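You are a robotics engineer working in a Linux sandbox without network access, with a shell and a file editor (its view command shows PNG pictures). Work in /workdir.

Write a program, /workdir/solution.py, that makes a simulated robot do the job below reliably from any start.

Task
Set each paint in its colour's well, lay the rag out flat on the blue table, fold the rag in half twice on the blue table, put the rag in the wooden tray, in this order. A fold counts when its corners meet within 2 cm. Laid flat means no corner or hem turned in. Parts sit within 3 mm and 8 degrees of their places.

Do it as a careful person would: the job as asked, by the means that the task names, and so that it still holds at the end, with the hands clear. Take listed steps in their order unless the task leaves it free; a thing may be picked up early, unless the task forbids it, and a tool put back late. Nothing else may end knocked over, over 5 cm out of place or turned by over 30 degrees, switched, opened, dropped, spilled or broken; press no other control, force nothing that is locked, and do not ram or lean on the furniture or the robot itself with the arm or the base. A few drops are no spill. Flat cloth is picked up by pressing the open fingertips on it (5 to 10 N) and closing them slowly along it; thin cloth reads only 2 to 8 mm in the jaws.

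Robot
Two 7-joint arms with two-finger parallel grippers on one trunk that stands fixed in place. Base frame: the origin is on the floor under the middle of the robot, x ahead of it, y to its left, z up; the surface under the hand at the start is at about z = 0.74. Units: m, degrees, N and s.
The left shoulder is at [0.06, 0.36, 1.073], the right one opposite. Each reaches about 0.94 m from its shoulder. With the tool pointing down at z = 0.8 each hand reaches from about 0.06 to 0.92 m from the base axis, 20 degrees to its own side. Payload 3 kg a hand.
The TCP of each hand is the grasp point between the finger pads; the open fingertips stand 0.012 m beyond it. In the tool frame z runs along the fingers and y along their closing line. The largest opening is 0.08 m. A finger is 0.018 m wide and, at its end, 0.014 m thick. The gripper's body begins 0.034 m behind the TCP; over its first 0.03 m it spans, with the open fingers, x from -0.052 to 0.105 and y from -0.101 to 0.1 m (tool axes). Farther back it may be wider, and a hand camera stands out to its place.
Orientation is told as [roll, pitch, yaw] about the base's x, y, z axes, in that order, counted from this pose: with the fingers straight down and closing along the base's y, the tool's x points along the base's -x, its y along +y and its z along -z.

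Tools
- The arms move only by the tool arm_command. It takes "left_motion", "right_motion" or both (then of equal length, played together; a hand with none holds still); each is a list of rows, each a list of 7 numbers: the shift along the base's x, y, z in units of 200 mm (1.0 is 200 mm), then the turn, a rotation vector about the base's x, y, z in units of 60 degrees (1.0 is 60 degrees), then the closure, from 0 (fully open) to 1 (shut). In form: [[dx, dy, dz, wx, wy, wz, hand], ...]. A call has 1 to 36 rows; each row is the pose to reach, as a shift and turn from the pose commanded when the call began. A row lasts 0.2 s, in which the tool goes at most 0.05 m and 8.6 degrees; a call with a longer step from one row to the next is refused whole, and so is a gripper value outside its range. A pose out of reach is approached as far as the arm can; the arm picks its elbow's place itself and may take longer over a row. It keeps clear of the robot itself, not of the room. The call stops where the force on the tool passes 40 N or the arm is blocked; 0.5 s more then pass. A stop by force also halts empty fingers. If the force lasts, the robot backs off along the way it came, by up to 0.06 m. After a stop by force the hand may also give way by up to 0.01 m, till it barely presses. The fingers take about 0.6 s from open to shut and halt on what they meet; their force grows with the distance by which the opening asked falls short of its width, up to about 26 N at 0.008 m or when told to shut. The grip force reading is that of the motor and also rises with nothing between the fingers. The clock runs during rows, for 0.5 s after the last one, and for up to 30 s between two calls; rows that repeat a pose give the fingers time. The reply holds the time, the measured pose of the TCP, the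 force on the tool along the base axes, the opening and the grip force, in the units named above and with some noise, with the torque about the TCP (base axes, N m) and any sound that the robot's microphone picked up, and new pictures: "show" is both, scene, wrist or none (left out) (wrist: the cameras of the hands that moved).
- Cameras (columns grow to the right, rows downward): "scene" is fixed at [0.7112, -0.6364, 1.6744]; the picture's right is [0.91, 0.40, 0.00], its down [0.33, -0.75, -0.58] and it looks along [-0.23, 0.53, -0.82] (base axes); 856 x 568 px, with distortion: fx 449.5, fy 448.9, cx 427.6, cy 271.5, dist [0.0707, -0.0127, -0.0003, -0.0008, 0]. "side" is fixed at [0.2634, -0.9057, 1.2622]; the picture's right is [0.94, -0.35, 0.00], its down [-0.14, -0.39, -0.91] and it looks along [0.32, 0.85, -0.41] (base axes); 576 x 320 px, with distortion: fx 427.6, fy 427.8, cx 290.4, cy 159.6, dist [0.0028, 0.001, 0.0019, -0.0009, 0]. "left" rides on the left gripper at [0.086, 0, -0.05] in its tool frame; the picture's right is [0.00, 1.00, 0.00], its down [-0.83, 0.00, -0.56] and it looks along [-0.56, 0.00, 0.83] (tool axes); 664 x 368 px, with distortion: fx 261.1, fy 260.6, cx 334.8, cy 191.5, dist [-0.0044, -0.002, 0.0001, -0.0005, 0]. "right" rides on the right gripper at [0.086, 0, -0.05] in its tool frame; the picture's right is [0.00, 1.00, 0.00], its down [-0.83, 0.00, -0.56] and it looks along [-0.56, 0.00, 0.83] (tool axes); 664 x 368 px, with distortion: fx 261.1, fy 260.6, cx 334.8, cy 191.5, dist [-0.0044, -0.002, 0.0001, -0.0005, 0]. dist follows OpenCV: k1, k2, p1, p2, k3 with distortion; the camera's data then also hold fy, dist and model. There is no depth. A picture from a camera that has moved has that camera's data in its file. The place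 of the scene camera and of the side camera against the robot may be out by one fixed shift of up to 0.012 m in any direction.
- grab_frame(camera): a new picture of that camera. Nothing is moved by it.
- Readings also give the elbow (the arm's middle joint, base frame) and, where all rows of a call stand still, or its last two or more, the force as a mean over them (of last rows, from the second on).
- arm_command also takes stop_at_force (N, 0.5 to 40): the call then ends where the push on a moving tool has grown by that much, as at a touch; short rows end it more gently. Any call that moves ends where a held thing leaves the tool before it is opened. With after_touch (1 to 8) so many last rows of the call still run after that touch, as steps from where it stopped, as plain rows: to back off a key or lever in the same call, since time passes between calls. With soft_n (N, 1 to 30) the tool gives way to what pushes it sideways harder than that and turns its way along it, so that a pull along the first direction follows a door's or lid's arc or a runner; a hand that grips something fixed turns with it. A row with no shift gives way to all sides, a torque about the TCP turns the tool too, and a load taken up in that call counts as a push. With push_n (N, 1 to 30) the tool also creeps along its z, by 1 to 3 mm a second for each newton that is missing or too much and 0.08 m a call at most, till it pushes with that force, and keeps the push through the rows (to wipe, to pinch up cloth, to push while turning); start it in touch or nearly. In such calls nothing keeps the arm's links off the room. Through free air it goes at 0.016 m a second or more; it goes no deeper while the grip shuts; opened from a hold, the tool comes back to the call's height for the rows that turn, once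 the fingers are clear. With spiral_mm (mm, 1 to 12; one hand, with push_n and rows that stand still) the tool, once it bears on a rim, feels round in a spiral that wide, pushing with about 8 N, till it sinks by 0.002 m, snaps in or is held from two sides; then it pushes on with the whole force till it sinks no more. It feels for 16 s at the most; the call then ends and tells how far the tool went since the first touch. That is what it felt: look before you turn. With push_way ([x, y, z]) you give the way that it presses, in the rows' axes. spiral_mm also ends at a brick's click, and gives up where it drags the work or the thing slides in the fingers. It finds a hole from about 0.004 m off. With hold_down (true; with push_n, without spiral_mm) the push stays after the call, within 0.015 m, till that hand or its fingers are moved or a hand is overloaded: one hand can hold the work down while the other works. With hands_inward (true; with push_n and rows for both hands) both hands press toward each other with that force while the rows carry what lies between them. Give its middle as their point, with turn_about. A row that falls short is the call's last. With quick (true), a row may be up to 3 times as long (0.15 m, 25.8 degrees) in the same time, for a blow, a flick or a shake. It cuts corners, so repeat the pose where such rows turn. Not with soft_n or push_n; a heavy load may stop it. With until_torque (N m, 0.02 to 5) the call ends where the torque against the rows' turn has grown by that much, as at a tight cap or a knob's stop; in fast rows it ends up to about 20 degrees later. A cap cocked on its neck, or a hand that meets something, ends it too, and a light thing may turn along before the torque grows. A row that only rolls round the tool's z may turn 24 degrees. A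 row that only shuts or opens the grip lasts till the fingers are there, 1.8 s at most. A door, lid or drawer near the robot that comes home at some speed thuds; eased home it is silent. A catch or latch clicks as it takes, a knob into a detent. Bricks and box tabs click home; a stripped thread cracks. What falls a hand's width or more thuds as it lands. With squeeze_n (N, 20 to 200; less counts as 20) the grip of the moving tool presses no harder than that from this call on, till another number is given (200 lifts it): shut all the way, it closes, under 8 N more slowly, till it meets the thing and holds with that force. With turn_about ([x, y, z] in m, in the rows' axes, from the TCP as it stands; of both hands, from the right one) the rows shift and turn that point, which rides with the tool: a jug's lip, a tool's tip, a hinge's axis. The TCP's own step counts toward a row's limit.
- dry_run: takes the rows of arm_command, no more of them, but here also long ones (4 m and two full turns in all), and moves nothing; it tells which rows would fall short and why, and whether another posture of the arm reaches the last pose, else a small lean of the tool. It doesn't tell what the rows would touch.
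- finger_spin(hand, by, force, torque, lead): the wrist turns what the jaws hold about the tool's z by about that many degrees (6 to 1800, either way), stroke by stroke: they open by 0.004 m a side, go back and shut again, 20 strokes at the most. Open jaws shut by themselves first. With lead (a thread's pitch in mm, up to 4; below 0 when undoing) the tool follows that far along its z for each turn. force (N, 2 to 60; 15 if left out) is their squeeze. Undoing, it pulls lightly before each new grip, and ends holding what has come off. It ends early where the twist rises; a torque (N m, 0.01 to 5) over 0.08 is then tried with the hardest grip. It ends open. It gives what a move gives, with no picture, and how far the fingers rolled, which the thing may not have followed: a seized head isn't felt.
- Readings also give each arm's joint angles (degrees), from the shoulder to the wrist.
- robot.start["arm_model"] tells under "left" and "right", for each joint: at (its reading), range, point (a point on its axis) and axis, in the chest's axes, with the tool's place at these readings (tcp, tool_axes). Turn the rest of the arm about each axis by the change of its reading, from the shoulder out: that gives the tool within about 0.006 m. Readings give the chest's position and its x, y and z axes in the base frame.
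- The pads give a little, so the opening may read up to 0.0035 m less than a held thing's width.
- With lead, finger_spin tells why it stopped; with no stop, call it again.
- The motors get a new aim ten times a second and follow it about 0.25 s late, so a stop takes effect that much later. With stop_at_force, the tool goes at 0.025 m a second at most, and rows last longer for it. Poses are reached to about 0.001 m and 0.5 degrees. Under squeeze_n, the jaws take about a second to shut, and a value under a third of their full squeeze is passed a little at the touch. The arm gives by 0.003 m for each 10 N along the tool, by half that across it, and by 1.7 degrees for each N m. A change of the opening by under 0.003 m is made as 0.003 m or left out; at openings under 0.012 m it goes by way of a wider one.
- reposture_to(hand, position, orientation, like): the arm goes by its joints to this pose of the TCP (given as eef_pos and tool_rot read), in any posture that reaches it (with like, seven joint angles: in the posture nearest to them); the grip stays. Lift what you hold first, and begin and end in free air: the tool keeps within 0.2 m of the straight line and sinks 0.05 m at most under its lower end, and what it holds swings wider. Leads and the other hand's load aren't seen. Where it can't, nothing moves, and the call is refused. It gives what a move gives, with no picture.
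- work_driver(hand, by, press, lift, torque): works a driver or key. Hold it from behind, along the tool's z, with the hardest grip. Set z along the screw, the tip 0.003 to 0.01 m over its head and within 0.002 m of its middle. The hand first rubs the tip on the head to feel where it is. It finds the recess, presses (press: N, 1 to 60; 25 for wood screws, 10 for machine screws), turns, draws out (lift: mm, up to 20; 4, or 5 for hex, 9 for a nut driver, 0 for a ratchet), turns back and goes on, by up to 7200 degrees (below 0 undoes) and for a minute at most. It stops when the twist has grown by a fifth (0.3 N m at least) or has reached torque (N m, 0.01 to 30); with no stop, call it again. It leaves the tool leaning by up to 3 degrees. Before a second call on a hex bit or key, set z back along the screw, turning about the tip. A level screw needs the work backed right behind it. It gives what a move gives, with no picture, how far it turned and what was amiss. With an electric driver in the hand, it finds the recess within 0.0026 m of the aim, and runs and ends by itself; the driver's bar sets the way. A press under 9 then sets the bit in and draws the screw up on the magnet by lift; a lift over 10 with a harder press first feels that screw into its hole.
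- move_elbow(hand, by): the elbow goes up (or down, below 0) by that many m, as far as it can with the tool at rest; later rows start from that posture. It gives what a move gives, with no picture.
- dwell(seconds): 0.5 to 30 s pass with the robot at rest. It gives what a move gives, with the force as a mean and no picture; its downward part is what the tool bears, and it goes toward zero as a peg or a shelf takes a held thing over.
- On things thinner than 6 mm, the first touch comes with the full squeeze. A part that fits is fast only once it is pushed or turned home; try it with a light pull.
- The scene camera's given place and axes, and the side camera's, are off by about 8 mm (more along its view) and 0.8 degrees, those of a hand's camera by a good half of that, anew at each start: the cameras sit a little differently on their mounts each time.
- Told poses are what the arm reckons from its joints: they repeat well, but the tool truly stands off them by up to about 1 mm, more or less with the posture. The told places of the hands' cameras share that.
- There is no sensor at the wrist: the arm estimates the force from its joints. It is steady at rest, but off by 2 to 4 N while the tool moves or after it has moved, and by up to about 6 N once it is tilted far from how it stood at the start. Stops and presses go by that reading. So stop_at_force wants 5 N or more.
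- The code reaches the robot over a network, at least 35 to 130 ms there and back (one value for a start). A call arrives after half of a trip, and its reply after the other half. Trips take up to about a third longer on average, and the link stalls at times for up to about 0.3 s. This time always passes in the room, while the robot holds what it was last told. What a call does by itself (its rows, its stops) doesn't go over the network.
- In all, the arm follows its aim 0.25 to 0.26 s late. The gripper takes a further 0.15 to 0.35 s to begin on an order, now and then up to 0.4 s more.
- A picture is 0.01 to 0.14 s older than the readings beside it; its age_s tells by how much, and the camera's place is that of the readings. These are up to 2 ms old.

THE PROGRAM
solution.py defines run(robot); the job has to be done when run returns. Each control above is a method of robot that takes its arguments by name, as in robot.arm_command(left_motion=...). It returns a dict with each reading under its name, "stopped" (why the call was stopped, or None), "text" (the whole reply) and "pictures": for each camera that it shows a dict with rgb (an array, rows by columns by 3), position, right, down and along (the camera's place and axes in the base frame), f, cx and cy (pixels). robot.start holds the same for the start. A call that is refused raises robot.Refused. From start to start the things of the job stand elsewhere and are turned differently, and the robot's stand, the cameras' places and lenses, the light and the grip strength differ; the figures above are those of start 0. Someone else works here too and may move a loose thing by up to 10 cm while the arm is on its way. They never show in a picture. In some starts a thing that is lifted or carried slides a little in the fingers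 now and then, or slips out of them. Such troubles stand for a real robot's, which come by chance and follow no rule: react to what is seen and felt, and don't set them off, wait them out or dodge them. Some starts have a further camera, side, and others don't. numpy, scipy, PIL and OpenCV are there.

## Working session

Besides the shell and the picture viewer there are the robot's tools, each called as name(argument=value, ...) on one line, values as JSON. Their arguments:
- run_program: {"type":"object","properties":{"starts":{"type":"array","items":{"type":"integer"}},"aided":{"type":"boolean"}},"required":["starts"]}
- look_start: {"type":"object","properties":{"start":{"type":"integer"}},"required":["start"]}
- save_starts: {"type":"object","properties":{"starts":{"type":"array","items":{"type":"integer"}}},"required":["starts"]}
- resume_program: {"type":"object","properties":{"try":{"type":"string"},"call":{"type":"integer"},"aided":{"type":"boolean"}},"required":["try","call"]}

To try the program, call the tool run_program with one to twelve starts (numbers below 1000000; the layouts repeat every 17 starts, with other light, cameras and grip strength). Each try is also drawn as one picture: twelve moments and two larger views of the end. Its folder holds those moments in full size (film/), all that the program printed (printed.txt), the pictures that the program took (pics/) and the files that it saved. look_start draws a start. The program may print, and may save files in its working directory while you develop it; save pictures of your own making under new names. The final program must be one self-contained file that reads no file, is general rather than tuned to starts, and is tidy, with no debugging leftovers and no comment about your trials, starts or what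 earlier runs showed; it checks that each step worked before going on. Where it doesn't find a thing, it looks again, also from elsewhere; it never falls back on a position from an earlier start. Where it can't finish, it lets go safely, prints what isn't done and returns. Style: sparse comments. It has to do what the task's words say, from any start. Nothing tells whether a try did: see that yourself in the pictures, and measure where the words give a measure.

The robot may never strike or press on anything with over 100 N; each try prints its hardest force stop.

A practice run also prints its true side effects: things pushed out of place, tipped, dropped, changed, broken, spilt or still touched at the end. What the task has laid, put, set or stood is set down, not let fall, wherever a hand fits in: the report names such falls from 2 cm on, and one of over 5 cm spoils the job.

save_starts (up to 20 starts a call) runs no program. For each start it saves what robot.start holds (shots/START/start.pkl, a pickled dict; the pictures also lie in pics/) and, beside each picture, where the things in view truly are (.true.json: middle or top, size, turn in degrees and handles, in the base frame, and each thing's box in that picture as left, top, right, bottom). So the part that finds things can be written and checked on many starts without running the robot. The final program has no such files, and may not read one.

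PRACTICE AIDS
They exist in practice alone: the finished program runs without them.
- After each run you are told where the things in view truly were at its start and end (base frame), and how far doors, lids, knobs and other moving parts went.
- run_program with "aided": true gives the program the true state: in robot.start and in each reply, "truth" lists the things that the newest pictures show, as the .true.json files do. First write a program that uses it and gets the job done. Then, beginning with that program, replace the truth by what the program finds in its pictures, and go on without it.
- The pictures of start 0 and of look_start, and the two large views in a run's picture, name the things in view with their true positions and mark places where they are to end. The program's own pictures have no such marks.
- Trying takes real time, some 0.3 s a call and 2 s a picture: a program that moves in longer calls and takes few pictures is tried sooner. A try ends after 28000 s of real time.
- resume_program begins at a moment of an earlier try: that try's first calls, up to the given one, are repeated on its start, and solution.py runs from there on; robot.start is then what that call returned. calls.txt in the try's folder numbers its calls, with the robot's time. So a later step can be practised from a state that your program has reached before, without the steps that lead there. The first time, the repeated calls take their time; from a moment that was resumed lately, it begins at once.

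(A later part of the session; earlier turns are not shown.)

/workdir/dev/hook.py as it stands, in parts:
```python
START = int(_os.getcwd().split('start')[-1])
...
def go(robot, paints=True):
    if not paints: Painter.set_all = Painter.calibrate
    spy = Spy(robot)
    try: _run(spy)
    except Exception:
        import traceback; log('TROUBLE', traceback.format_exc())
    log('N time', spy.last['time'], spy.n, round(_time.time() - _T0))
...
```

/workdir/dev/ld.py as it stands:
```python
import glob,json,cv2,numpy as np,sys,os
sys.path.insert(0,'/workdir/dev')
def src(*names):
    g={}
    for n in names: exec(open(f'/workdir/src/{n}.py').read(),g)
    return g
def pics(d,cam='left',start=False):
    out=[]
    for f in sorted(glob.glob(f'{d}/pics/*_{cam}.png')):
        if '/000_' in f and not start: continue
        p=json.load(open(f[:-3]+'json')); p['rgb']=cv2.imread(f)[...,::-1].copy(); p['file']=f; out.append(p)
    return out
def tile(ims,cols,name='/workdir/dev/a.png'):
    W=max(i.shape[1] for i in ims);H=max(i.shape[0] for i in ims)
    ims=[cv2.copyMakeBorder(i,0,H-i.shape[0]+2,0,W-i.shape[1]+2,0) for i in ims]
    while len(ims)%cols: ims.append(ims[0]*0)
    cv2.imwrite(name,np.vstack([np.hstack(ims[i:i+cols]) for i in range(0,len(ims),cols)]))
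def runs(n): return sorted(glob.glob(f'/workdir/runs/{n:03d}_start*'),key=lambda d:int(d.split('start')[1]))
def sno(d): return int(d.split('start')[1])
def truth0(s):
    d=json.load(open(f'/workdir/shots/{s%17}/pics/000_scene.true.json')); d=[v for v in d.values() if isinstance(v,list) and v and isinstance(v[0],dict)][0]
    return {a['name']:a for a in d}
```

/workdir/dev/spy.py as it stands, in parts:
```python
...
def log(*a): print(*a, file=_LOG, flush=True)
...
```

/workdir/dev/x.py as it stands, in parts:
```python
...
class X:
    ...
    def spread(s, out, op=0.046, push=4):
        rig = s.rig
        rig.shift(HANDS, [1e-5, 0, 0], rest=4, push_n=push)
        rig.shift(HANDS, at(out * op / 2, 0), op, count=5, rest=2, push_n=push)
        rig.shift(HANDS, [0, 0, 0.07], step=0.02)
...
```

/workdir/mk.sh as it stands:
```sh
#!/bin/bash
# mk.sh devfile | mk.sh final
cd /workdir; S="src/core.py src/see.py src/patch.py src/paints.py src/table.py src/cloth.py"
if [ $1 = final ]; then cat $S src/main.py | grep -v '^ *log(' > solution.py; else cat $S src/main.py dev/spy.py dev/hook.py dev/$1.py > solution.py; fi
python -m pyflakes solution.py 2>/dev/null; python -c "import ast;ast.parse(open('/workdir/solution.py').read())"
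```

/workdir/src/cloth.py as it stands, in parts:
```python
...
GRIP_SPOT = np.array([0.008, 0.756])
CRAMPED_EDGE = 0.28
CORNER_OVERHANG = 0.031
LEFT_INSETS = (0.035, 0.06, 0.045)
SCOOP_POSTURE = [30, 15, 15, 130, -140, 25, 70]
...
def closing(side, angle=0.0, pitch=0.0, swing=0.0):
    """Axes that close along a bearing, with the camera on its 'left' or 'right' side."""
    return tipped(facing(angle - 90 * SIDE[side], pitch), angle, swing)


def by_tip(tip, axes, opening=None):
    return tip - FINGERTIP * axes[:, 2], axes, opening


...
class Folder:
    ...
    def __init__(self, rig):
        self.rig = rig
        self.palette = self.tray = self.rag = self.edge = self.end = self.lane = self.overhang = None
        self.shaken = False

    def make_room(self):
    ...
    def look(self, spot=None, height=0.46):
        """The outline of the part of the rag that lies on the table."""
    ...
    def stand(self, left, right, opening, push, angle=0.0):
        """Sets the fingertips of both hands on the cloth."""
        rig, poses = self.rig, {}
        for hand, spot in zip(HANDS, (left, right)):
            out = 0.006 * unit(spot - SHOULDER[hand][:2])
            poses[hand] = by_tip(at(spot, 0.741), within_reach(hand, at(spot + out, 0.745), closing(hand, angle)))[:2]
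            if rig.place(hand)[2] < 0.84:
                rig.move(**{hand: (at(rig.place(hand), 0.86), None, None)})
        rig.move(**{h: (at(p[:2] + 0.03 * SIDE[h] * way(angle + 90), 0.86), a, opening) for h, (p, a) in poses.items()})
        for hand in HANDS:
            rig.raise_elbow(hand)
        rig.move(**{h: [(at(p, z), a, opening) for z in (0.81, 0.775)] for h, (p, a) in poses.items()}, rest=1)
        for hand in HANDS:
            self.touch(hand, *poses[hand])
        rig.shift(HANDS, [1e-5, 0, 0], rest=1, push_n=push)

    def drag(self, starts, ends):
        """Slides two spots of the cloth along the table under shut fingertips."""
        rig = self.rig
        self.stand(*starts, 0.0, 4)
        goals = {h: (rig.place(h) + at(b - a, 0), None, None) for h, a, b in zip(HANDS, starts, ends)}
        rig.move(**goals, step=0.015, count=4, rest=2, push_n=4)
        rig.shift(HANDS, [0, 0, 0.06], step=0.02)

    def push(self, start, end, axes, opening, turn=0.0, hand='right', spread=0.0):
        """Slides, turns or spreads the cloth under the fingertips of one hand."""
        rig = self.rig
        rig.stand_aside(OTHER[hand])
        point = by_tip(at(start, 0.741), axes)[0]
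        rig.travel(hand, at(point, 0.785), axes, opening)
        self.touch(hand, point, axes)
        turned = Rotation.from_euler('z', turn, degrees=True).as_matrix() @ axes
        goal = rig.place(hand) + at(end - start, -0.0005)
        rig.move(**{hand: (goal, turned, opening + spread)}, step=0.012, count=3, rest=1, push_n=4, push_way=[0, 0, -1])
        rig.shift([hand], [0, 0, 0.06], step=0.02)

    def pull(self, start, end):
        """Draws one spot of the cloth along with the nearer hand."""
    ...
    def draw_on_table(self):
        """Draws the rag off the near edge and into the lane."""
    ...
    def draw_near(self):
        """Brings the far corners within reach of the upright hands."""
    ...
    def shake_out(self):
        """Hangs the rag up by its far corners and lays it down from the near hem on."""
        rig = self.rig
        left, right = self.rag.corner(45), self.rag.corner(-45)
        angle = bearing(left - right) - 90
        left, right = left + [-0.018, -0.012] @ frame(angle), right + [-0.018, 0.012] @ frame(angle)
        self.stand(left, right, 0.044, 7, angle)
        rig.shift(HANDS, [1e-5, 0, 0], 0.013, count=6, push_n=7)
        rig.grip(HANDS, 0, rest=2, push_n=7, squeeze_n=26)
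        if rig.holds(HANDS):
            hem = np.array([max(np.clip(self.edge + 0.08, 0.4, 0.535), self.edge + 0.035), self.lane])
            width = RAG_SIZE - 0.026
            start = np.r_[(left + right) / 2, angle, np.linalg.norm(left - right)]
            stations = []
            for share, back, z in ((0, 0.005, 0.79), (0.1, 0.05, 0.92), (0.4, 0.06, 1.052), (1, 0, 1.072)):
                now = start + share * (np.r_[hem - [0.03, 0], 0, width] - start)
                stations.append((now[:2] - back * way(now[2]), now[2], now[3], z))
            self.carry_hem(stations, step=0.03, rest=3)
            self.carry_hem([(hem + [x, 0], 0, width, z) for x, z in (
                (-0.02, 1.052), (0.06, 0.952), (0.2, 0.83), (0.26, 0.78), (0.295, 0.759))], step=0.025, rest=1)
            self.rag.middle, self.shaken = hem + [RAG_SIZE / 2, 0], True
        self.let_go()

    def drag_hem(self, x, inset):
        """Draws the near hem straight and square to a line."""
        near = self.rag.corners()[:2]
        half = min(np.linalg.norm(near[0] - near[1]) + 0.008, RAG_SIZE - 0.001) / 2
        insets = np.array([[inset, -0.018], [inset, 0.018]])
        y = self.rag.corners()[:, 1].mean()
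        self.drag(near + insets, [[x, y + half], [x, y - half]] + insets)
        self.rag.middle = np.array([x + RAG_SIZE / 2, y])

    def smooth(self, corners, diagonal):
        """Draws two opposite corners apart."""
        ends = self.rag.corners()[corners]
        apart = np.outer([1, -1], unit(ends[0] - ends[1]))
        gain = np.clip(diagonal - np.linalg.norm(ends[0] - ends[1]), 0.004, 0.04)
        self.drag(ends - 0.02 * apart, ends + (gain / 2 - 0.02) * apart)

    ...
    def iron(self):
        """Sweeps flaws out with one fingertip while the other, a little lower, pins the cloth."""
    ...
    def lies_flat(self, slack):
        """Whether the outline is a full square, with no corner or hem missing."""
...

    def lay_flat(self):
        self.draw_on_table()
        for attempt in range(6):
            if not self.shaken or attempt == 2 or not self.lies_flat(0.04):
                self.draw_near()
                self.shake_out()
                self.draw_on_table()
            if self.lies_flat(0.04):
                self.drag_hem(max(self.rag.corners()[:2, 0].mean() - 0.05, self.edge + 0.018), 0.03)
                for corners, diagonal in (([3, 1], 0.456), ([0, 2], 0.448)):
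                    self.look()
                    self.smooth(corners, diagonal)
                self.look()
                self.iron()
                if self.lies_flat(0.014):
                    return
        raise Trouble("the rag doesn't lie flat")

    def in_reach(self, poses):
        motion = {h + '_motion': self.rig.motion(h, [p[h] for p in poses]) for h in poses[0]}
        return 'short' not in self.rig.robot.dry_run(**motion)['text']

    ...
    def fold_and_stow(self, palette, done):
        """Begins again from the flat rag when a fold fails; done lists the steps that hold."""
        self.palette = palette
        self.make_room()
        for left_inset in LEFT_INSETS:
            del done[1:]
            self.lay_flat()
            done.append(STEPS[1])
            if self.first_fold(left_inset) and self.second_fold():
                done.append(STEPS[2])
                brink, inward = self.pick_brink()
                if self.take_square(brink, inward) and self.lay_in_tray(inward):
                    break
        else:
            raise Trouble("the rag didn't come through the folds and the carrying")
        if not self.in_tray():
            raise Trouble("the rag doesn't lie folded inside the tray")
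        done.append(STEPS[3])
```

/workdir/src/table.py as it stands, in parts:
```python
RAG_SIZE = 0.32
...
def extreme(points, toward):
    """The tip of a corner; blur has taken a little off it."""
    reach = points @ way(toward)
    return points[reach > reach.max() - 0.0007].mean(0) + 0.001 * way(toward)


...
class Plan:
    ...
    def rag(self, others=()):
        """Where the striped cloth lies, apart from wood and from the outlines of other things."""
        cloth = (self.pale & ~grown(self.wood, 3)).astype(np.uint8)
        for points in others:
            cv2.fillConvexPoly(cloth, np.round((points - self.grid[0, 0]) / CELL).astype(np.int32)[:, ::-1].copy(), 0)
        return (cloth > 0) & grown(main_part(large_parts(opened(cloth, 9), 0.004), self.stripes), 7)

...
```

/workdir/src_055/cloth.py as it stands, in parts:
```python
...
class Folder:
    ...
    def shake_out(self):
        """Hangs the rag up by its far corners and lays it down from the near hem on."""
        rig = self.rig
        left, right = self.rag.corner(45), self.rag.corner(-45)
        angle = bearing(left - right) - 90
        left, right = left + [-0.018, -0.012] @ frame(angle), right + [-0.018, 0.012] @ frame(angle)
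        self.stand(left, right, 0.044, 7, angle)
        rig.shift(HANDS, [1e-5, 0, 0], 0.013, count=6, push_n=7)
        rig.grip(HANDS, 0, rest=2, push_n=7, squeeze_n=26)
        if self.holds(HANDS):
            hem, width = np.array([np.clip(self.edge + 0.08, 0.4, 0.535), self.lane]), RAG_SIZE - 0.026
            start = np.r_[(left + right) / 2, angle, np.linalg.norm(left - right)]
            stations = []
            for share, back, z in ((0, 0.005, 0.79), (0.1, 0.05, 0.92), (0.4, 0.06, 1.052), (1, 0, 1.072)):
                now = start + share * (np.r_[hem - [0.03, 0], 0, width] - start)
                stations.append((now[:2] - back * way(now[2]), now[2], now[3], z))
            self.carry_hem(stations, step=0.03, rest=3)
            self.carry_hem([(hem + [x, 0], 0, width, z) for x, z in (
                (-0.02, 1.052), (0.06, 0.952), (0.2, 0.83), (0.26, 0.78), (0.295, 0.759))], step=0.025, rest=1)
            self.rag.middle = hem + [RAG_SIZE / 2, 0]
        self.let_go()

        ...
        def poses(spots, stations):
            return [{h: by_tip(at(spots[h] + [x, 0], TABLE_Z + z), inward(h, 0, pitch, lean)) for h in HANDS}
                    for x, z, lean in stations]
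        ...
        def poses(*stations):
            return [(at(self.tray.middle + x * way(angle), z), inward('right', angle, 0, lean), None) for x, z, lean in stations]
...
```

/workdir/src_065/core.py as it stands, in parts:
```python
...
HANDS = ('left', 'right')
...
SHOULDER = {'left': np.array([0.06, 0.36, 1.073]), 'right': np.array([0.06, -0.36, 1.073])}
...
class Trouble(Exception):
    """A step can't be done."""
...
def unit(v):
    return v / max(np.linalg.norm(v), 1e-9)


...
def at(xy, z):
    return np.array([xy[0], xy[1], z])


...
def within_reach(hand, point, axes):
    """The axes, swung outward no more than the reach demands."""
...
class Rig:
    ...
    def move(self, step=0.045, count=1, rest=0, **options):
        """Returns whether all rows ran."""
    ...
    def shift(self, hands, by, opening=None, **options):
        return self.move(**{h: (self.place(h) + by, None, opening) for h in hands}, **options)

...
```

View /workdir/dev/a.png

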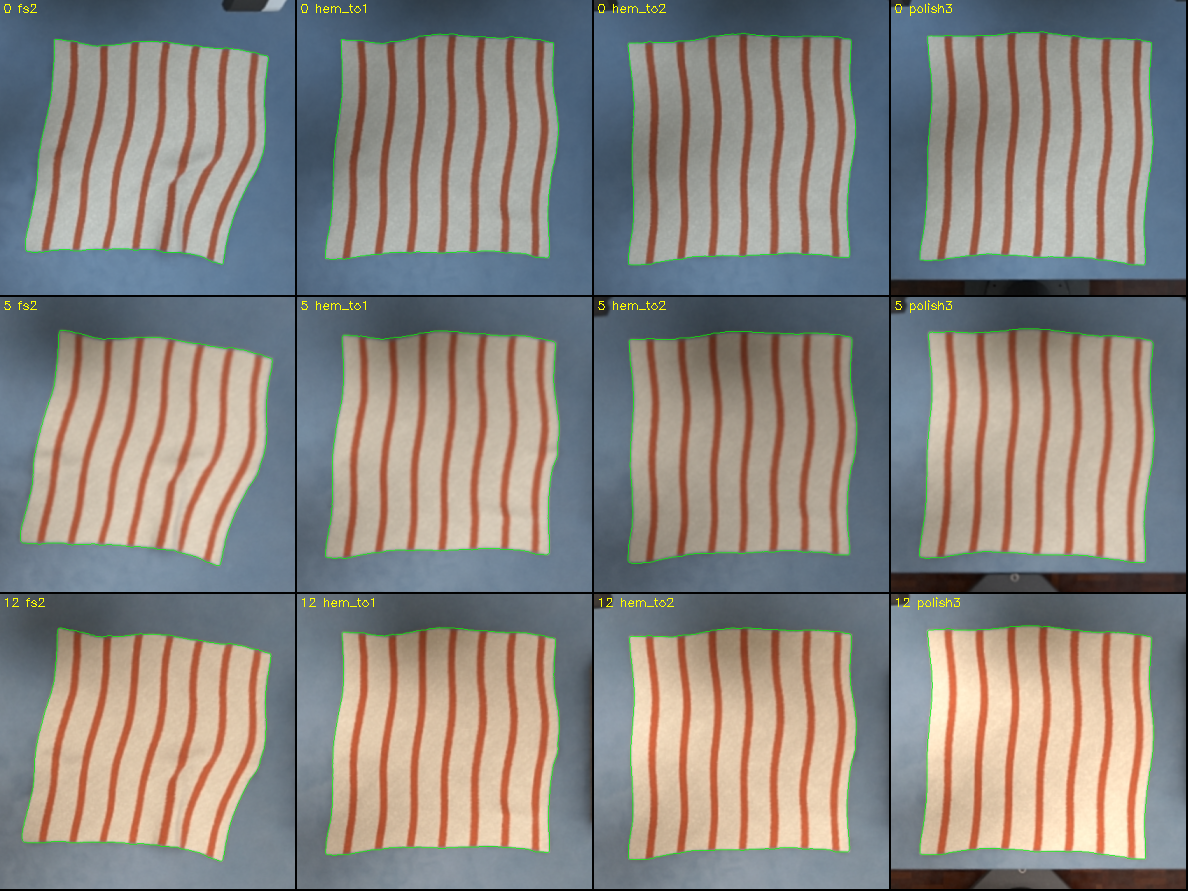

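```bash
cd /workdir; cp -r src src_070; python - <<'E'
s=open('src/cloth.py').read()
s=s.replace('''        rig, poses = self.rig, {}
        for hand, spot in zip(HANDS, (left, right)):
            out = 0.006 * unit(spot - SHOULDER[hand][:2])
            poses[hand] = by_tip(at(spot, 0.741), within_reach(hand, at(spot + out, 0.745), closing(hand, angle)))[:2]
''','''        rig, poses = self.rig, {}
        if left[1] - right[1] < 0.17:
            raise Trouble('the rag is too bunched up for two hands')
        for hand, spot in zip(HANDS, (left, right)):
            # Near the body an upright hand would be in line with its forearm, where the wrist jerks.
            axes = closing(hand, angle, 0, np.interp(spot[0], (0.35, 0.45), (-14, 0)))
            out = 0.006 * unit(spot - SHOULDER[hand][:2])
            poses[hand] = by_tip(at(spot, 0.741), within_reach(hand, at(spot + out, 0.745), axes))[:2]
''')
s=s.replace("rig.shift(HANDS, [1e-5, 0, 0], rest=1, push_n=push)","rig.shift(HANDS, [1e-5, 0, 0], rest=1, push_n=push, push_way=DOWN)")
s=s.replace("rig.move(**goals, step=0.015, count=4, rest=2, push_n=4)","rig.move(**goals, step=0.015, count=4, rest=2, push_n=4, push_way=DOWN)")
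s=s.replace("push_n=4, push_way=[0, 0, -1])","push_n=4, push_way=DOWN)")
s=s.replace("CRAMPED_EDGE = 0.28\n","DOWN = [0, 0, -1]\nCRAMPED_EDGE = 0.28\n")
s=s.replace("        self.shaken = False\n","")
s=s.replace("self.rag.middle, self.shaken = hem + [RAG_SIZE / 2, 0], True","self.rag.middle = hem + [RAG_SIZE / 2, 0]")
s=s.replace('''    def drag_hem(self, x, inset):''','''    def spread(self):
        """Tows a side hem to its place in the lane, which opens the pleats, then draws the corners to theirs."""
        x = np.clip(0.5, self.edge + 0.025, self.edge + 0.07)
        middle = np.array([x + RAG_SIZE / 2, self.lane])
        for side in (-1, 1):
            across = self.rag.points[np.abs(self.rag.points[:, 0] - self.rag.middle[0]) < 0.004]
            spot, goal = extreme(across, 90 * side) - [0, 0.025 * side], middle + [0, 0.135 * side]
            if side * (goal[1] - spot[1]) > 0.04:
                self.pull(spot, goal)
                self.look(middle + [0.02, 0])
        for corners, outward in (([0, 1], [[-1, 1], [-1, -1]]), ([3, 2], [[1, 1], [1, -1]])):
            spots = self.rag.corners()[corners] - 0.02 * np.array(outward)
            self.drag(spots, middle + (RAG_SIZE / 2 - 0.02) * np.array(outward))
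            self.look(middle)

    def drag_hem(self, x, inset):''')
old=s[s.index("    def lay_flat(self):"):s.index("    def in_reach")]
new='''    def lay_flat(self, folded):
        """Spreads the rag on the table; where layers lie on each other, it is hung up first."""
        self.draw_on_table()
        for attempt in range(5):
            if attempt == 3 or ((folded or attempt) and not self.lies_flat(0.04)):
                self.draw_near()
                self.shake_out()
                self.draw_on_table()
            self.spread()
            if self.lies_flat(0.04):
                self.drag_hem(max(self.rag.corners()[:2, 0].mean() - 0.05, self.edge + 0.018), 0.03)
                for corners, diagonal in DIAGONALS:
                    self.look()
                    self.smooth(corners, diagonal)
                self.look()
                self.iron()
                if self.lies_flat(0.014):
                    return
        raise Trouble("the rag doesn't lie flat")

'''
s=s.replace(old,new)
s=s.replace("LEFT_INSETS = ","DIAGONALS = (([3, 1], 0.456), ([0, 2], 0.448))\nLEFT_INSETS = ")
s=s.replace('''        for left_inset in LEFT_INSETS:
            del done[1:]
            self.lay_flat()
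''','''        for attempt, left_inset in enumerate(LEFT_INSETS):
            del done[1:]
            self.lay_flat(folded=attempt > 0)
''')
open('src/cloth.py','w').write(s)
E
cat > dev/s2.py <<'E'

def run(robot):
    global DIAGONALS
    v = 'PN'[(START // 17) % 2]; log('VAR', v)
    if v == 'N': DIAGONALS = ()
    go(robot, False)
E
./mk.sh s2; python dev/fake.py 2>&1 | tail -3; python -c "
print([(s,s%17,'PN'[(s//17)%2]) for s in (23,40,57,74,1,18,2,19,16,33,8,25)])"
```

```text
N time 0.0 307 10
Done
307 calls
[(23, 6, 'N'), (40, 6, 'P'), (57, 6, 'N'), (74, 6, 'P'), (1, 1, 'P'), (18, 1, 'N'), (2, 2, 'P'), (19, 2, 'N'), (16, 16, 'P'), (33, 16, 'N'), (8, 8, 'P'), (25, 8, 'N')]
```

run_program(starts=[23,40,57,74,1,18,2,19,16,33,8,25], aided=true)

```text
start 23: the program ran to its end; ended at 413 s after 234 calls; force stops 0; side effects: none; picture: runs/072_start23/film.png
truly, at the start (base frame, m): enamel palette middle [0.499, 0.372, 0.745], turned 59.0 degrees; paint pan middle [0.314, 0.455, 0.751], turned -86.0 degrees; paint pan middle [0.32, 0.362, 0.751], turned -81.0 degrees; paint pan middle [0.307, 0.548, 0.751], turned -91.0 degrees; paint pan middle [0.31, 0.501, 0.751], turned -81.0 degrees; paint pan middle [0.317, 0.409, 0.751], turned -91.0 degrees; rag middle [0.467, 0.144, 0.75], its own corners [[0.325, 0.244, 0.741], [0.329, 0.07, 0.744], [0.614, 0.023, 0.741], [0.604, 0.236, 0.741]], 59% lying open; blue table top [0.595, 0.14, 0.74], turned 90.0 degrees; cloth tray top [0.512, -0.154, 0.745], turned -74.0 degrees; wooden tray middle [0.512, -0.154, 0.755], turned -74.0 degrees; grey paint tray middle [0.314, 0.455, 0.745], turned -86.0 degrees
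truly, at the end (base frame, m): enamel palette middle [0.499, 0.372, 0.745], turned 59.0 degrees; paint pan middle [0.314, 0.455, 0.751], turned -86.0 degrees; paint pan middle [0.32, 0.362, 0.751], turned -81.0 degrees; paint pan middle [0.307, 0.548, 0.751], turned -91.0 degrees; paint pan middle [0.31, 0.501, 0.751], turned -81.0 degrees; paint pan middle [0.317, 0.409, 0.751], turned -91.0 degrees; rag middle [0.508, -0.154, 0.75], its own corners [[0.447, -0.249, 0.748], [0.466, -0.245, 0.75], [0.451, -0.241, 0.751], [0.446, -0.246, 0.746]], 28% lying open; blue table top [0.595, 0.14, 0.74], turned 90.0 degrees; cloth tray top [0.511, -0.149, 0.745], turned -75.0 degrees; grey paint tray middle [0.314, 0.455, 0.745], turned -86.0 degrees; wooden tray middle [0.511, -0.149, 0.755], turned -75.0 degrees
Done

start 40: the program ran to its end; ended at 447 s after 260 calls; force stops 0; side effects: none; picture: runs/072_start40/film.png
truly, at the start (base frame, m): enamel palette middle [0.499, 0.372, 0.745], turned 59.0 degrees; paint pan middle [0.314, 0.455, 0.751], turned -86.0 degrees; paint pan middle [0.32, 0.362, 0.751], turned -81.0 degrees; paint pan middle [0.307, 0.548, 0.751], turned -91.0 degrees; paint pan middle [0.31, 0.501, 0.751], turned -81.0 degrees; paint pan middle [0.317, 0.409, 0.751], turned -91.0 degrees; rag middle [0.467, 0.144, 0.75], its own corners [[0.325, 0.244, 0.741], [0.329, 0.07, 0.744], [0.614, 0.023, 0.741], [0.604, 0.236, 0.741]], 59% lying open; blue table top [0.595, 0.14, 0.74], turned 90.0 degrees; cloth tray top [0.512, -0.154, 0.745], turned -74.0 degrees; wooden tray middle [0.512, -0.154, 0.755], turned -74.0 degrees; grey paint tray middle [0.314, 0.455, 0.745], turned -86.0 degrees
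truly, at the end (base frame, m): enamel palette middle [0.499, 0.372, 0.745], turned 59.0 degrees; paint pan middle [0.314, 0.455, 0.751], turned -86.0 degrees; paint pan middle [0.32, 0.362, 0.751], turned -81.0 degrees; paint pan middle [0.307, 0.548, 0.751], turned -91.0 degrees; paint pan middle [0.31, 0.501, 0.751], turned -81.0 degrees; paint pan middle [0.317, 0.409, 0.751], turned -91.0 degrees; rag middle [0.506, -0.162, 0.75], its own corners [[0.456, -0.258, 0.749], [0.459, -0.255, 0.751], [0.456, -0.253, 0.753], [0.45, -0.258, 0.746]], 27% lying open; blue table top [0.595, 0.14, 0.74], turned 90.0 degrees; cloth tray top [0.513, -0.156, 0.745], turned -74.0 degrees; grey paint tray middle [0.314, 0.455, 0.745], turned -86.0 degrees; wooden tray middle [0.513, -0.156, 0.755], turned -74.0 degrees
Done

start 57: the program ran to its end; ended at 405 s after 235 calls; force stops 0; side effects: none; picture: runs/072_start57/film.png
truly, at the start (base frame, m): enamel palette middle [0.499, 0.372, 0.745], turned 59.0 degrees; paint pan middle [0.314, 0.455, 0.751], turned -86.0 degrees; paint pan middle [0.321, 0.362, 0.751], turned -81.0 degrees; paint pan middle [0.307, 0.547, 0.751], turned -91.0 degrees; paint pan middle [0.31, 0.501, 0.751], turned -81.0 degrees; paint pan middle [0.317, 0.408, 0.751], turned -91.0 degrees; rag middle [0.467, 0.144, 0.75], its own corners [[0.326, 0.244, 0.741], [0.329, 0.07, 0.744], [0.614, 0.023, 0.741], [0.604, 0.235, 0.741]], 59% lying open; blue table top [0.595, 0.14, 0.74], turned 90.0 degrees; cloth tray top [0.512, -0.154, 0.745], turned -74.0 degrees; wooden tray middle [0.512, -0.154, 0.755], turned -74.0 degrees; grey paint tray middle [0.314, 0.455, 0.745], turned -86.0 degrees
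truly, at the end (base frame, m): enamel palette middle [0.499, 0.372, 0.745], turned 59.0 degrees; paint pan middle [0.314, 0.455, 0.751], turned -86.0 degrees; paint pan middle [0.321, 0.362, 0.751], turned -81.0 degrees; paint pan middle [0.307, 0.547, 0.751], turned -91.0 degrees; paint pan middle [0.31, 0.501, 0.751], turned -81.0 degrees; paint pan middle [0.317, 0.408, 0.751], turned -91.0 degrees; rag middle [0.502, -0.159, 0.751], its own corners [[0.452, -0.258, 0.748], [0.468, -0.252, 0.75], [0.459, -0.25, 0.751], [0.448, -0.256, 0.746]], 28% lying open; blue table top [0.595, 0.14, 0.74], turned 90.0 degrees; cloth tray top [0.507, -0.152, 0.745], turned -74.0 degrees; grey paint tray middle [0.314, 0.455, 0.745], turned -86.0 degrees; wooden tray middle [0.507, -0.152, 0.755], turned -74.0 degrees
Done

start 74: the program ran to its end; ended at 443 s after 260 calls; force stops 0; side effects: none; picture: runs/072_start74/film.png
truly, at the start (base frame, m): enamel palette middle [0.499, 0.372, 0.745], turned 59.0 degrees; paint pan middle [0.314, 0.455, 0.751], turned -86.0 degrees; paint pan middle [0.321, 0.362, 0.751], turned -81.0 degrees; paint pan middle [0.307, 0.547, 0.751], turned -91.0 degrees; paint pan middle [0.31, 0.501, 0.751], turned -81.0 degrees; paint pan middle [0.317, 0.408, 0.751], turned -91.0 degrees; rag middle [0.467, 0.144, 0.75], its own corners [[0.326, 0.244, 0.741], [0.329, 0.07, 0.744], [0.614, 0.023, 0.741], [0.604, 0.235, 0.741]], 59% lying open; blue table top [0.595, 0.14, 0.74], turned 90.0 degrees; cloth tray top [0.512, -0.154, 0.745], turned -74.0 degrees; wooden tray middle [0.512, -0.154, 0.755], turned -74.0 degrees; grey paint tray middle [0.314, 0.455, 0.745], turned -86.0 degrees
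truly, at the end (base frame, m): enamel palette middle [0.499, 0.372, 0.745], turned 59.0 degrees; paint pan middle [0.314, 0.455, 0.751], turned -86.0 degrees; paint pan middle [0.321, 0.362, 0.751], turned -81.0 degrees; paint pan middle [0.307, 0.547, 0.751], turned -91.0 degrees; paint pan middle [0.31, 0.501, 0.751], turned -81.0 degrees; paint pan middle [0.317, 0.408, 0.751], turned -91.0 degrees; rag middle [0.511, -0.174, 0.752], its own corners [[0.459, -0.27, 0.748], [0.464, -0.267, 0.75], [0.457, -0.263, 0.751], [0.459, -0.268, 0.746]], 26% lying open; blue table top [0.595, 0.14, 0.74], turned 90.0 degrees; cloth tray top [0.509, -0.157, 0.745], turned -74.0 degrees; grey paint tray middle [0.314, 0.455, 0.745], turned -86.0 degrees; wooden tray middle [0.509, -0.157, 0.755], turned -74.0 degrees
Done

start 1: the program ran to its end; ended at 474 s after 248 calls; force stops 0; side effects: none; picture: runs/072_start1/film.png
truly, at the start (base frame, m): enamel palette middle [0.578, 0.441, 0.745], turned -78.0 degrees; paint pan middle [0.404, 0.49, 0.751], turned -69.0 degrees; paint pan middle [0.437, 0.404, 0.751], turned -64.0 degrees; paint pan middle [0.371, 0.577, 0.751], turned -74.0 degrees; paint pan middle [0.387, 0.534, 0.751], turned -64.0 degrees; paint pan middle [0.421, 0.447, 0.751], turned -74.0 degrees; rag middle [0.517, 0.194, 0.751], its own corners [[0.376, 0.294, 0.741], [0.38, 0.12, 0.744], [0.659, 0.072, 0.741], [0.654, 0.285, 0.741]], 57% lying open; blue table top [0.645, 0.19, 0.74], turned 90.0 degrees; cloth tray top [0.501, -0.035, 0.745], turned -96.0 degrees; wooden tray middle [0.501, -0.035, 0.755], turned -96.0 degrees; grey paint tray middle [0.404, 0.49, 0.745], turned -69.0 degrees
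truly, at the end (base frame, m): enamel palette middle [0.578, 0.441, 0.745], turned -78.0 degrees; paint pan middle [0.404, 0.49, 0.751], turned -69.0 degrees; paint pan middle [0.437, 0.404, 0.751], turned -64.0 degrees; paint pan middle [0.371, 0.577, 0.751], turned -74.0 degrees; paint pan middle [0.387, 0.534, 0.751], turned -64.0 degrees; paint pan middle [0.421, 0.447, 0.751], turned -74.0 degrees; rag middle [0.489, -0.024, 0.75], its own corners [[0.402, -0.094, 0.75], [0.405, -0.095, 0.751], [0.406, -0.089, 0.752], [0.407, -0.089, 0.746]], 27% lying open; blue table top [0.645, 0.19, 0.74], turned 90.0 degrees; cloth tray top [0.499, -0.027, 0.745], turned -96.0 degrees; grey paint tray middle [0.404, 0.49, 0.745], turned -69.0 degrees
Done

start 18: the program ran to its end; ended at 408 s after 223 calls; force stops 0; side effects: none; picture: runs/072_start18/film.png
truly, at the start (base frame, m): enamel palette middle [0.578, 0.441, 0.745], turned -78.0 degrees; paint pan middle [0.404, 0.49, 0.751], turned -69.0 degrees; paint pan middle [0.437, 0.404, 0.751], turned -64.0 degrees; paint pan middle [0.371, 0.577, 0.751], turned -74.0 degrees; paint pan middle [0.388, 0.534, 0.751], turned -64.0 degrees; paint pan middle [0.421, 0.447, 0.751], turned -74.0 degrees; rag middle [0.517, 0.194, 0.751], its own corners [[0.376, 0.294, 0.741], [0.38, 0.12, 0.744], [0.659, 0.071, 0.741], [0.654, 0.284, 0.741]], 57% lying open; blue table top [0.645, 0.19, 0.74], turned 90.0 degrees; cloth tray top [0.501, -0.035, 0.745], turned -96.0 degrees; wooden tray middle [0.501, -0.035, 0.755], turned -96.0 degrees; grey paint tray middle [0.404, 0.49, 0.745], turned -69.0 degrees
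truly, at the end (base frame, m): enamel palette middle [0.578, 0.441, 0.745], turned -78.0 degrees; paint pan middle [0.404, 0.49, 0.751], turned -69.0 degrees; paint pan middle [0.437, 0.404, 0.751], turned -64.0 degrees; paint pan middle [0.371, 0.577, 0.751], turned -74.0 degrees; paint pan middle [0.388, 0.534, 0.751], turned -64.0 degrees; paint pan middle [0.421, 0.447, 0.751], turned -74.0 degrees; rag middle [0.495, -0.036, 0.752], its own corners [[0.404, -0.105, 0.748], [0.419, -0.111, 0.75], [0.409, -0.1, 0.751], [0.414, -0.097, 0.746]], 26% lying open; blue table top [0.645, 0.19, 0.74], turned 90.0 degrees; cloth tray top [0.503, -0.032, 0.745], turned -96.0 degrees; grey paint tray middle [0.404, 0.49, 0.745], turned -69.0 degrees
Done

start 2: the program ran to its end; ended at 439 s after 238 calls; force stops 0; side effects: none; picture: runs/072_start2/film.png
truly, at the start (base frame, m): enamel palette middle [0.778, 0.439, 0.745], turned 165.0 degrees; paint pan middle [0.573, 0.366, 0.751], turned -85.0 degrees; paint pan middle [0.582, 0.273, 0.751], turned -80.0 degrees; paint pan middle [0.564, 0.458, 0.751], turned -90.0 degrees; paint pan middle [0.569, 0.412, 0.751], turned -80.0 degrees; paint pan middle [0.577, 0.32, 0.751], turned -90.0 degrees; rag middle [0.717, 0.095, 0.752], its own corners [[0.575, 0.195, 0.741], [0.58, 0.019, 0.744], [0.859, -0.027, 0.741], [0.854, 0.186, 0.741]], 57% lying open; blue table top [0.845, 0.09, 0.74], turned 90.0 degrees; cloth tray top [0.777, -0.135, 0.745], turned -116.0 degrees; grey paint tray middle [0.573, 0.366, 0.745], turned -85.0 degrees; wooden tray middle [0.777, -0.135, 0.755], turned -116.0 degrees
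truly, at the end (base frame, m): enamel palette middle [0.778, 0.439, 0.745], turned 165.0 degrees; paint pan middle [0.573, 0.366, 0.751], turned -85.0 degrees; paint pan middle [0.582, 0.273, 0.751], turned -80.0 degrees; paint pan middle [0.564, 0.458, 0.751], turned -90.0 degrees; paint pan middle [0.569, 0.412, 0.751], turned -80.0 degrees; paint pan middle [0.577, 0.32, 0.751], turned -90.0 degrees; rag middle [0.773, -0.13, 0.75], its own corners [[0.665, -0.166, 0.749], [0.672, -0.169, 0.751], [0.676, -0.162, 0.753], [0.674, -0.167, 0.746]], 27% lying open; blue table top [0.845, 0.09, 0.74], turned 90.0 degrees; cloth tray top [0.779, -0.126, 0.745], turned -116.0 degrees; grey paint tray middle [0.573, 0.366, 0.745], turned -85.0 degrees
Done

start 19: the program ran to its end; ended at 401 s after 214 calls; force stops 0; side effects: none; picture: runs/072_start19/film.png
truly, at the start (base frame, m): enamel palette middle [0.778, 0.439, 0.745], turned 165.0 degrees; paint pan middle [0.573, 0.366, 0.751], turned -85.0 degrees; paint pan middle [0.582, 0.273, 0.751], turned -80.0 degrees; paint pan middle [0.564, 0.458, 0.751], turned -90.0 degrees; paint pan middle [0.569, 0.412, 0.751], turned -80.0 degrees; paint pan middle [0.577, 0.32, 0.751], turned -90.0 degrees; rag middle [0.717, 0.095, 0.752], its own corners [[0.575, 0.195, 0.741], [0.58, 0.019, 0.744], [0.859, -0.027, 0.741], [0.854, 0.186, 0.741]], 57% lying open; blue table top [0.845, 0.09, 0.74], turned 90.0 degrees; cloth tray top [0.777, -0.135, 0.745], turned -116.0 degrees; grey paint tray middle [0.573, 0.366, 0.745], turned -85.0 degrees; wooden tray middle [0.777, -0.135, 0.755], turned -116.0 degrees
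truly, at the end (base frame, m): enamel palette middle [0.778, 0.439, 0.745], turned 165.0 degrees; paint pan middle [0.573, 0.366, 0.751], turned -85.0 degrees; paint pan middle [0.582, 0.273, 0.751], turned -80.0 degrees; paint pan middle [0.564, 0.458, 0.751], turned -90.0 degrees; paint pan middle [0.569, 0.412, 0.751], turned -80.0 degrees; paint pan middle [0.577, 0.32, 0.751], turned -90.0 degrees; rag middle [0.767, -0.143, 0.75], its own corners [[0.659, -0.178, 0.746], [0.661, -0.183, 0.75], [0.666, -0.17, 0.753], [0.674, -0.182, 0.746]], 28% lying open; blue table top [0.845, 0.09, 0.74], turned 90.0 degrees; cloth tray top [0.773, -0.138, 0.745], turned -116.0 degrees; grey paint tray middle [0.573, 0.366, 0.745], turned -85.0 degrees
Done

start 16: the program ran to its end; ended at 458 s after 239 calls; force stops 0; side effects: none; picture: runs/072_start16/film.png
truly, at the start (base frame, m): enamel palette middle [0.633, 0.579, 0.745], turned -103.0 degrees; paint pan middle [0.483, 0.574, 0.751], turned -86.0 degrees; paint pan middle [0.49, 0.481, 0.751], turned -81.0 degrees; paint pan middle [0.476, 0.666, 0.751], turned -91.0 degrees; paint pan middle [0.479, 0.62, 0.751], turned -81.0 degrees; paint pan middle [0.486, 0.527, 0.751], turned -91.0 degrees; rag middle [0.616, 0.246, 0.754], its own corners [[0.476, 0.337, 0.741], [0.481, 0.172, 0.746], [0.752, 0.115, 0.741], [0.751, 0.337, 0.741]], 57% lying open; blue table top [0.745, 0.24, 0.74], turned 90.0 degrees; cloth tray top [0.59, 0.034, 0.745], turned -67.0 degrees; wooden tray middle [0.59, 0.034, 0.755], turned -67.0 degrees; grey paint tray middle [0.483, 0.574, 0.745], turned -86.0 degrees
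truly, at the end (base frame, m): enamel palette middle [0.633, 0.579, 0.745], turned -103.0 degrees; paint pan middle [0.483, 0.574, 0.751], turned -86.0 degrees; paint pan middle [0.49, 0.481, 0.751], turned -81.0 degrees; paint pan middle [0.476, 0.666, 0.751], turned -91.0 degrees; paint pan middle [0.479, 0.62, 0.751], turned -81.0 degrees; paint pan middle [0.486, 0.527, 0.751], turned -91.0 degrees; rag middle [0.586, 0.029, 0.75], its own corners [[0.544, -0.074, 0.749], [0.542, -0.074, 0.75], [0.539, -0.066, 0.752], [0.549, -0.069, 0.746]], 27% lying open; blue table top [0.745, 0.24, 0.74], turned 90.0 degrees; cloth tray top [0.593, 0.036, 0.745], turned -68.0 degrees; grey paint tray middle [0.483, 0.574, 0.745], turned -86.0 degrees
Done

start 33: the program ran to its end; ended at 399 s after 215 calls; force stops 0; side effects: none; picture: runs/072_start33/film.png
truly, at the start (base frame, m): enamel palette middle [0.633, 0.579, 0.745], turned -103.0 degrees; paint pan middle [0.483, 0.574, 0.751], turned -86.0 degrees; paint pan middle [0.49, 0.481, 0.751], turned -81.0 degrees; paint pan middle [0.476, 0.666, 0.751], turned -91.0 degrees; paint pan middle [0.479, 0.62, 0.751], turned -81.0 degrees; paint pan middle [0.486, 0.527, 0.751], turned -91.0 degrees; rag middle [0.616, 0.246, 0.754], its own corners [[0.476, 0.337, 0.741], [0.481, 0.172, 0.746], [0.752, 0.115, 0.741], [0.751, 0.337, 0.741]], 57% lying open; blue table top [0.745, 0.24, 0.74], turned 90.0 degrees; cloth tray top [0.59, 0.034, 0.745], turned -67.0 degrees; wooden tray middle [0.59, 0.034, 0.755], turned -67.0 degrees; grey paint tray middle [0.483, 0.574, 0.745], turned -86.0 degrees
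truly, at the end (base frame, m): enamel palette middle [0.633, 0.579, 0.745], turned -103.0 degrees; paint pan middle [0.483, 0.574, 0.751], turned -86.0 degrees; paint pan middle [0.49, 0.481, 0.751], turned -81.0 degrees; paint pan middle [0.476, 0.666, 0.751], turned -91.0 degrees; paint pan middle [0.479, 0.62, 0.751], turned -81.0 degrees; paint pan middle [0.486, 0.527, 0.751], turned -91.0 degrees; rag middle [0.581, 0.03, 0.75], its own corners [[0.536, -0.073, 0.748], [0.542, -0.071, 0.749], [0.539, -0.065, 0.752], [0.54, -0.066, 0.746]], 27% lying open; blue table top [0.745, 0.24, 0.74], turned 90.0 degrees; cloth tray top [0.584, 0.038, 0.745], turned -68.0 degrees; grey paint tray middle [0.483, 0.574, 0.745], turned -86.0 degrees
Done

start 8: the program ran to its end; ended at 448 s after 238 calls; force stops 0; side effects: none; picture: runs/072_start8/film.png
truly, at the start (base frame, m): enamel palette middle [0.585, 0.395, 0.745], turned -96.0 degrees; paint pan middle [0.461, 0.417, 0.751], turned -96.0 degrees; paint pan middle [0.45, 0.324, 0.751], turned -91.0 degrees; paint pan middle [0.471, 0.509, 0.751], turned -101.0 degrees; paint pan middle [0.466, 0.463, 0.751], turned -91.0 degrees; paint pan middle [0.456, 0.37, 0.751], turned -101.0 degrees; rag middle [0.567, 0.145, 0.752], its own corners [[0.426, 0.244, 0.741], [0.43, 0.07, 0.744], [0.705, 0.035, 0.769], [0.703, 0.236, 0.741]], 55% lying open; blue table top [0.695, 0.14, 0.74], turned 90.0 degrees; cloth tray top [0.582, -0.078, 0.745], turned -81.0 degrees; wooden tray middle [0.582, -0.078, 0.755], turned -81.0 degrees; grey paint tray middle [0.461, 0.417, 0.745], turned -96.0 degrees
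truly, at the end (base frame, m): enamel palette middle [0.585, 0.395, 0.745], turned -96.0 degrees; paint pan middle [0.461, 0.417, 0.751], turned -96.0 degrees; paint pan middle [0.45, 0.324, 0.751], turned -91.0 degrees; paint pan middle [0.471, 0.509, 0.751], turned -101.0 degrees; paint pan middle [0.466, 0.463, 0.751], turned -91.0 degrees; paint pan middle [0.456, 0.37, 0.751], turned -101.0 degrees; rag middle [0.573, -0.086, 0.75], its own corners [[0.508, -0.179, 0.75], [0.515, -0.177, 0.75], [0.512, -0.17, 0.752], [0.512, -0.175, 0.746]], 27% lying open; blue table top [0.695, 0.14, 0.74], turned 90.0 degrees; cloth tray top [0.58, -0.077, 0.745], turned -82.0 degrees; grey paint tray middle [0.461, 0.417, 0.745], turned -96.0 degrees; wooden tray middle [0.58, -0.077, 0.755], turned -82.0 degrees
Done

start 25: the program ran to its end; ended at 396 s after 213 calls; force stops 0; side effects: none; picture: runs/072_start25/film.png
truly, at the start (base frame, m): enamel palette middle [0.585, 0.395, 0.745], turned -96.0 degrees; paint pan middle [0.461, 0.416, 0.751], turned -96.0 degrees; paint pan middle [0.451, 0.324, 0.751], turned -91.0 degrees; paint pan middle [0.472, 0.509, 0.751], turned -101.0 degrees; paint pan middle [0.466, 0.463, 0.751], turned -91.0 degrees; paint pan middle [0.456, 0.37, 0.751], turned -101.0 degrees; rag middle [0.567, 0.145, 0.752], its own corners [[0.426, 0.244, 0.741], [0.43, 0.07, 0.744], [0.705, 0.035, 0.769], [0.703, 0.235, 0.741]], 55% lying open; blue table top [0.695, 0.14, 0.74], turned 90.0 degrees; cloth tray top [0.582, -0.079, 0.745], turned -81.0 degrees; wooden tray middle [0.582, -0.079, 0.755], turned -81.0 degrees; grey paint tray middle [0.461, 0.416, 0.745], turned -96.0 degrees
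truly, at the end (base frame, m): enamel palette middle [0.585, 0.395, 0.745], turned -96.0 degrees; paint pan middle [0.461, 0.416, 0.751], turned -96.0 degrees; paint pan middle [0.451, 0.324, 0.751], turned -91.0 degrees; paint pan middle [0.472, 0.509, 0.751], turned -101.0 degrees; paint pan middle [0.466, 0.463, 0.751], turned -91.0 degrees; paint pan middle [0.456, 0.37, 0.751], turned -101.0 degrees; rag middle [0.576, -0.08, 0.75], its own corners [[0.505, -0.168, 0.752], [0.523, -0.169, 0.75], [0.518, -0.168, 0.753], [0.507, -0.163, 0.746]], 27% lying open; blue table top [0.695, 0.14, 0.74], turned 90.0 degrees; cloth tray top [0.588, -0.074, 0.745], turned -81.0 degrees; grey paint tray middle [0.461, 0.416, 0.745], turned -96.0 degrees
Done
```

```bash
cd /workdir/dev; python res.py 72
```

```text
1 <P> e296 s30 F1 0,2,5 3,4,1 s30 | F2 3,-1,4 9,4,4 6,6,6 =10 s30 | T 7,0,4 5,2,5 0,0,6 =8 t473/809
2 <P> e495 s42 F1 6,2,6 4,0,2 s42 | F2 2,-7,5 8,-2,5 3,0,7 =9 s42 | T 7,-3,2 3,2,5 -2,-3,7 =11 t438/725
8 <P> e345 s42 F1 3,-1,8 -1,0,1 s42 | F2 1,-4,5 7,1,6 1,-1,7 =9 s42 | T 4,0,4 1,4,4 -2,-2,6 =8 t448/735
16 <P> e395 s42 F1 5,2,1 3,1,1 s42 | F2 1,-5,3 5,-6,5 0,-5,7 =9 s42 | T 7,-2,3 7,-4,4 1,-11,6 =12 t457/769
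18 <N> e295 s30 F1 3,0,6 -6,-1,1 s30 | F2 1,-4,5 10,12,4 4,3,6 =18 s30 | T 12,0,2 4,13,4 5,-1,5 =15 t408/693
19 <N> e496 s42 F1 14,3,4 1,-1,2 s42 | F2 4,-14,4 15,-9,4 7,-10,7 =17 s42 | T 12,-8,0 12,-3,4 3,-13,7 =15 t401/690
23 <N> e245 s18 F1 -3,1,6 -9,1,2 s18 | F2 1,3,1 7,17,4 0,5,5 =18 s42 | T 1,2,2 -10,17,3 -5,2,5 =20 t412/734
25 <N> e345 s42 F1 4,4,7 -2,2,2 s42 | F2 6,-4,3 12,5,4 10,2,8 =13 s42 | T 4,0,6 -2,15,4 0,10,7 =16 t396/657
33 <N> e397 s42 F1 4,5,7 0,1,2 s42 | F2 7,-5,5 13,2,4 8,2,6 =13 s42 | T 7,0,2 4,4,3 0,-2,6 =9 t399/689
40 <P> e245 s18 F1 -6,-1,5 -3,3,2 s18 | F2 -1,6,2 2,7,4 0,4,6 =8 s42 | T -4,5,3 -7,7,6 -7,2,7 =11 t447/780
57 <N> e246 s18 F1 -3,0,5 -7,2,2 s18 | F2 1,2,1 3,15,4 0,7,6 =15 s42 | T 0,5,2 -12,16,4 -9,8,5 =21 t405/711
74 <P> e246 s18 F1 -2,-2,7 -5,0,2 s18 | F2 0,0,3 3,4,5 -3,-3,6 =9 s42 | T 0,2,2 -3,4,4 -3,-3,5 =8 t443/776
```

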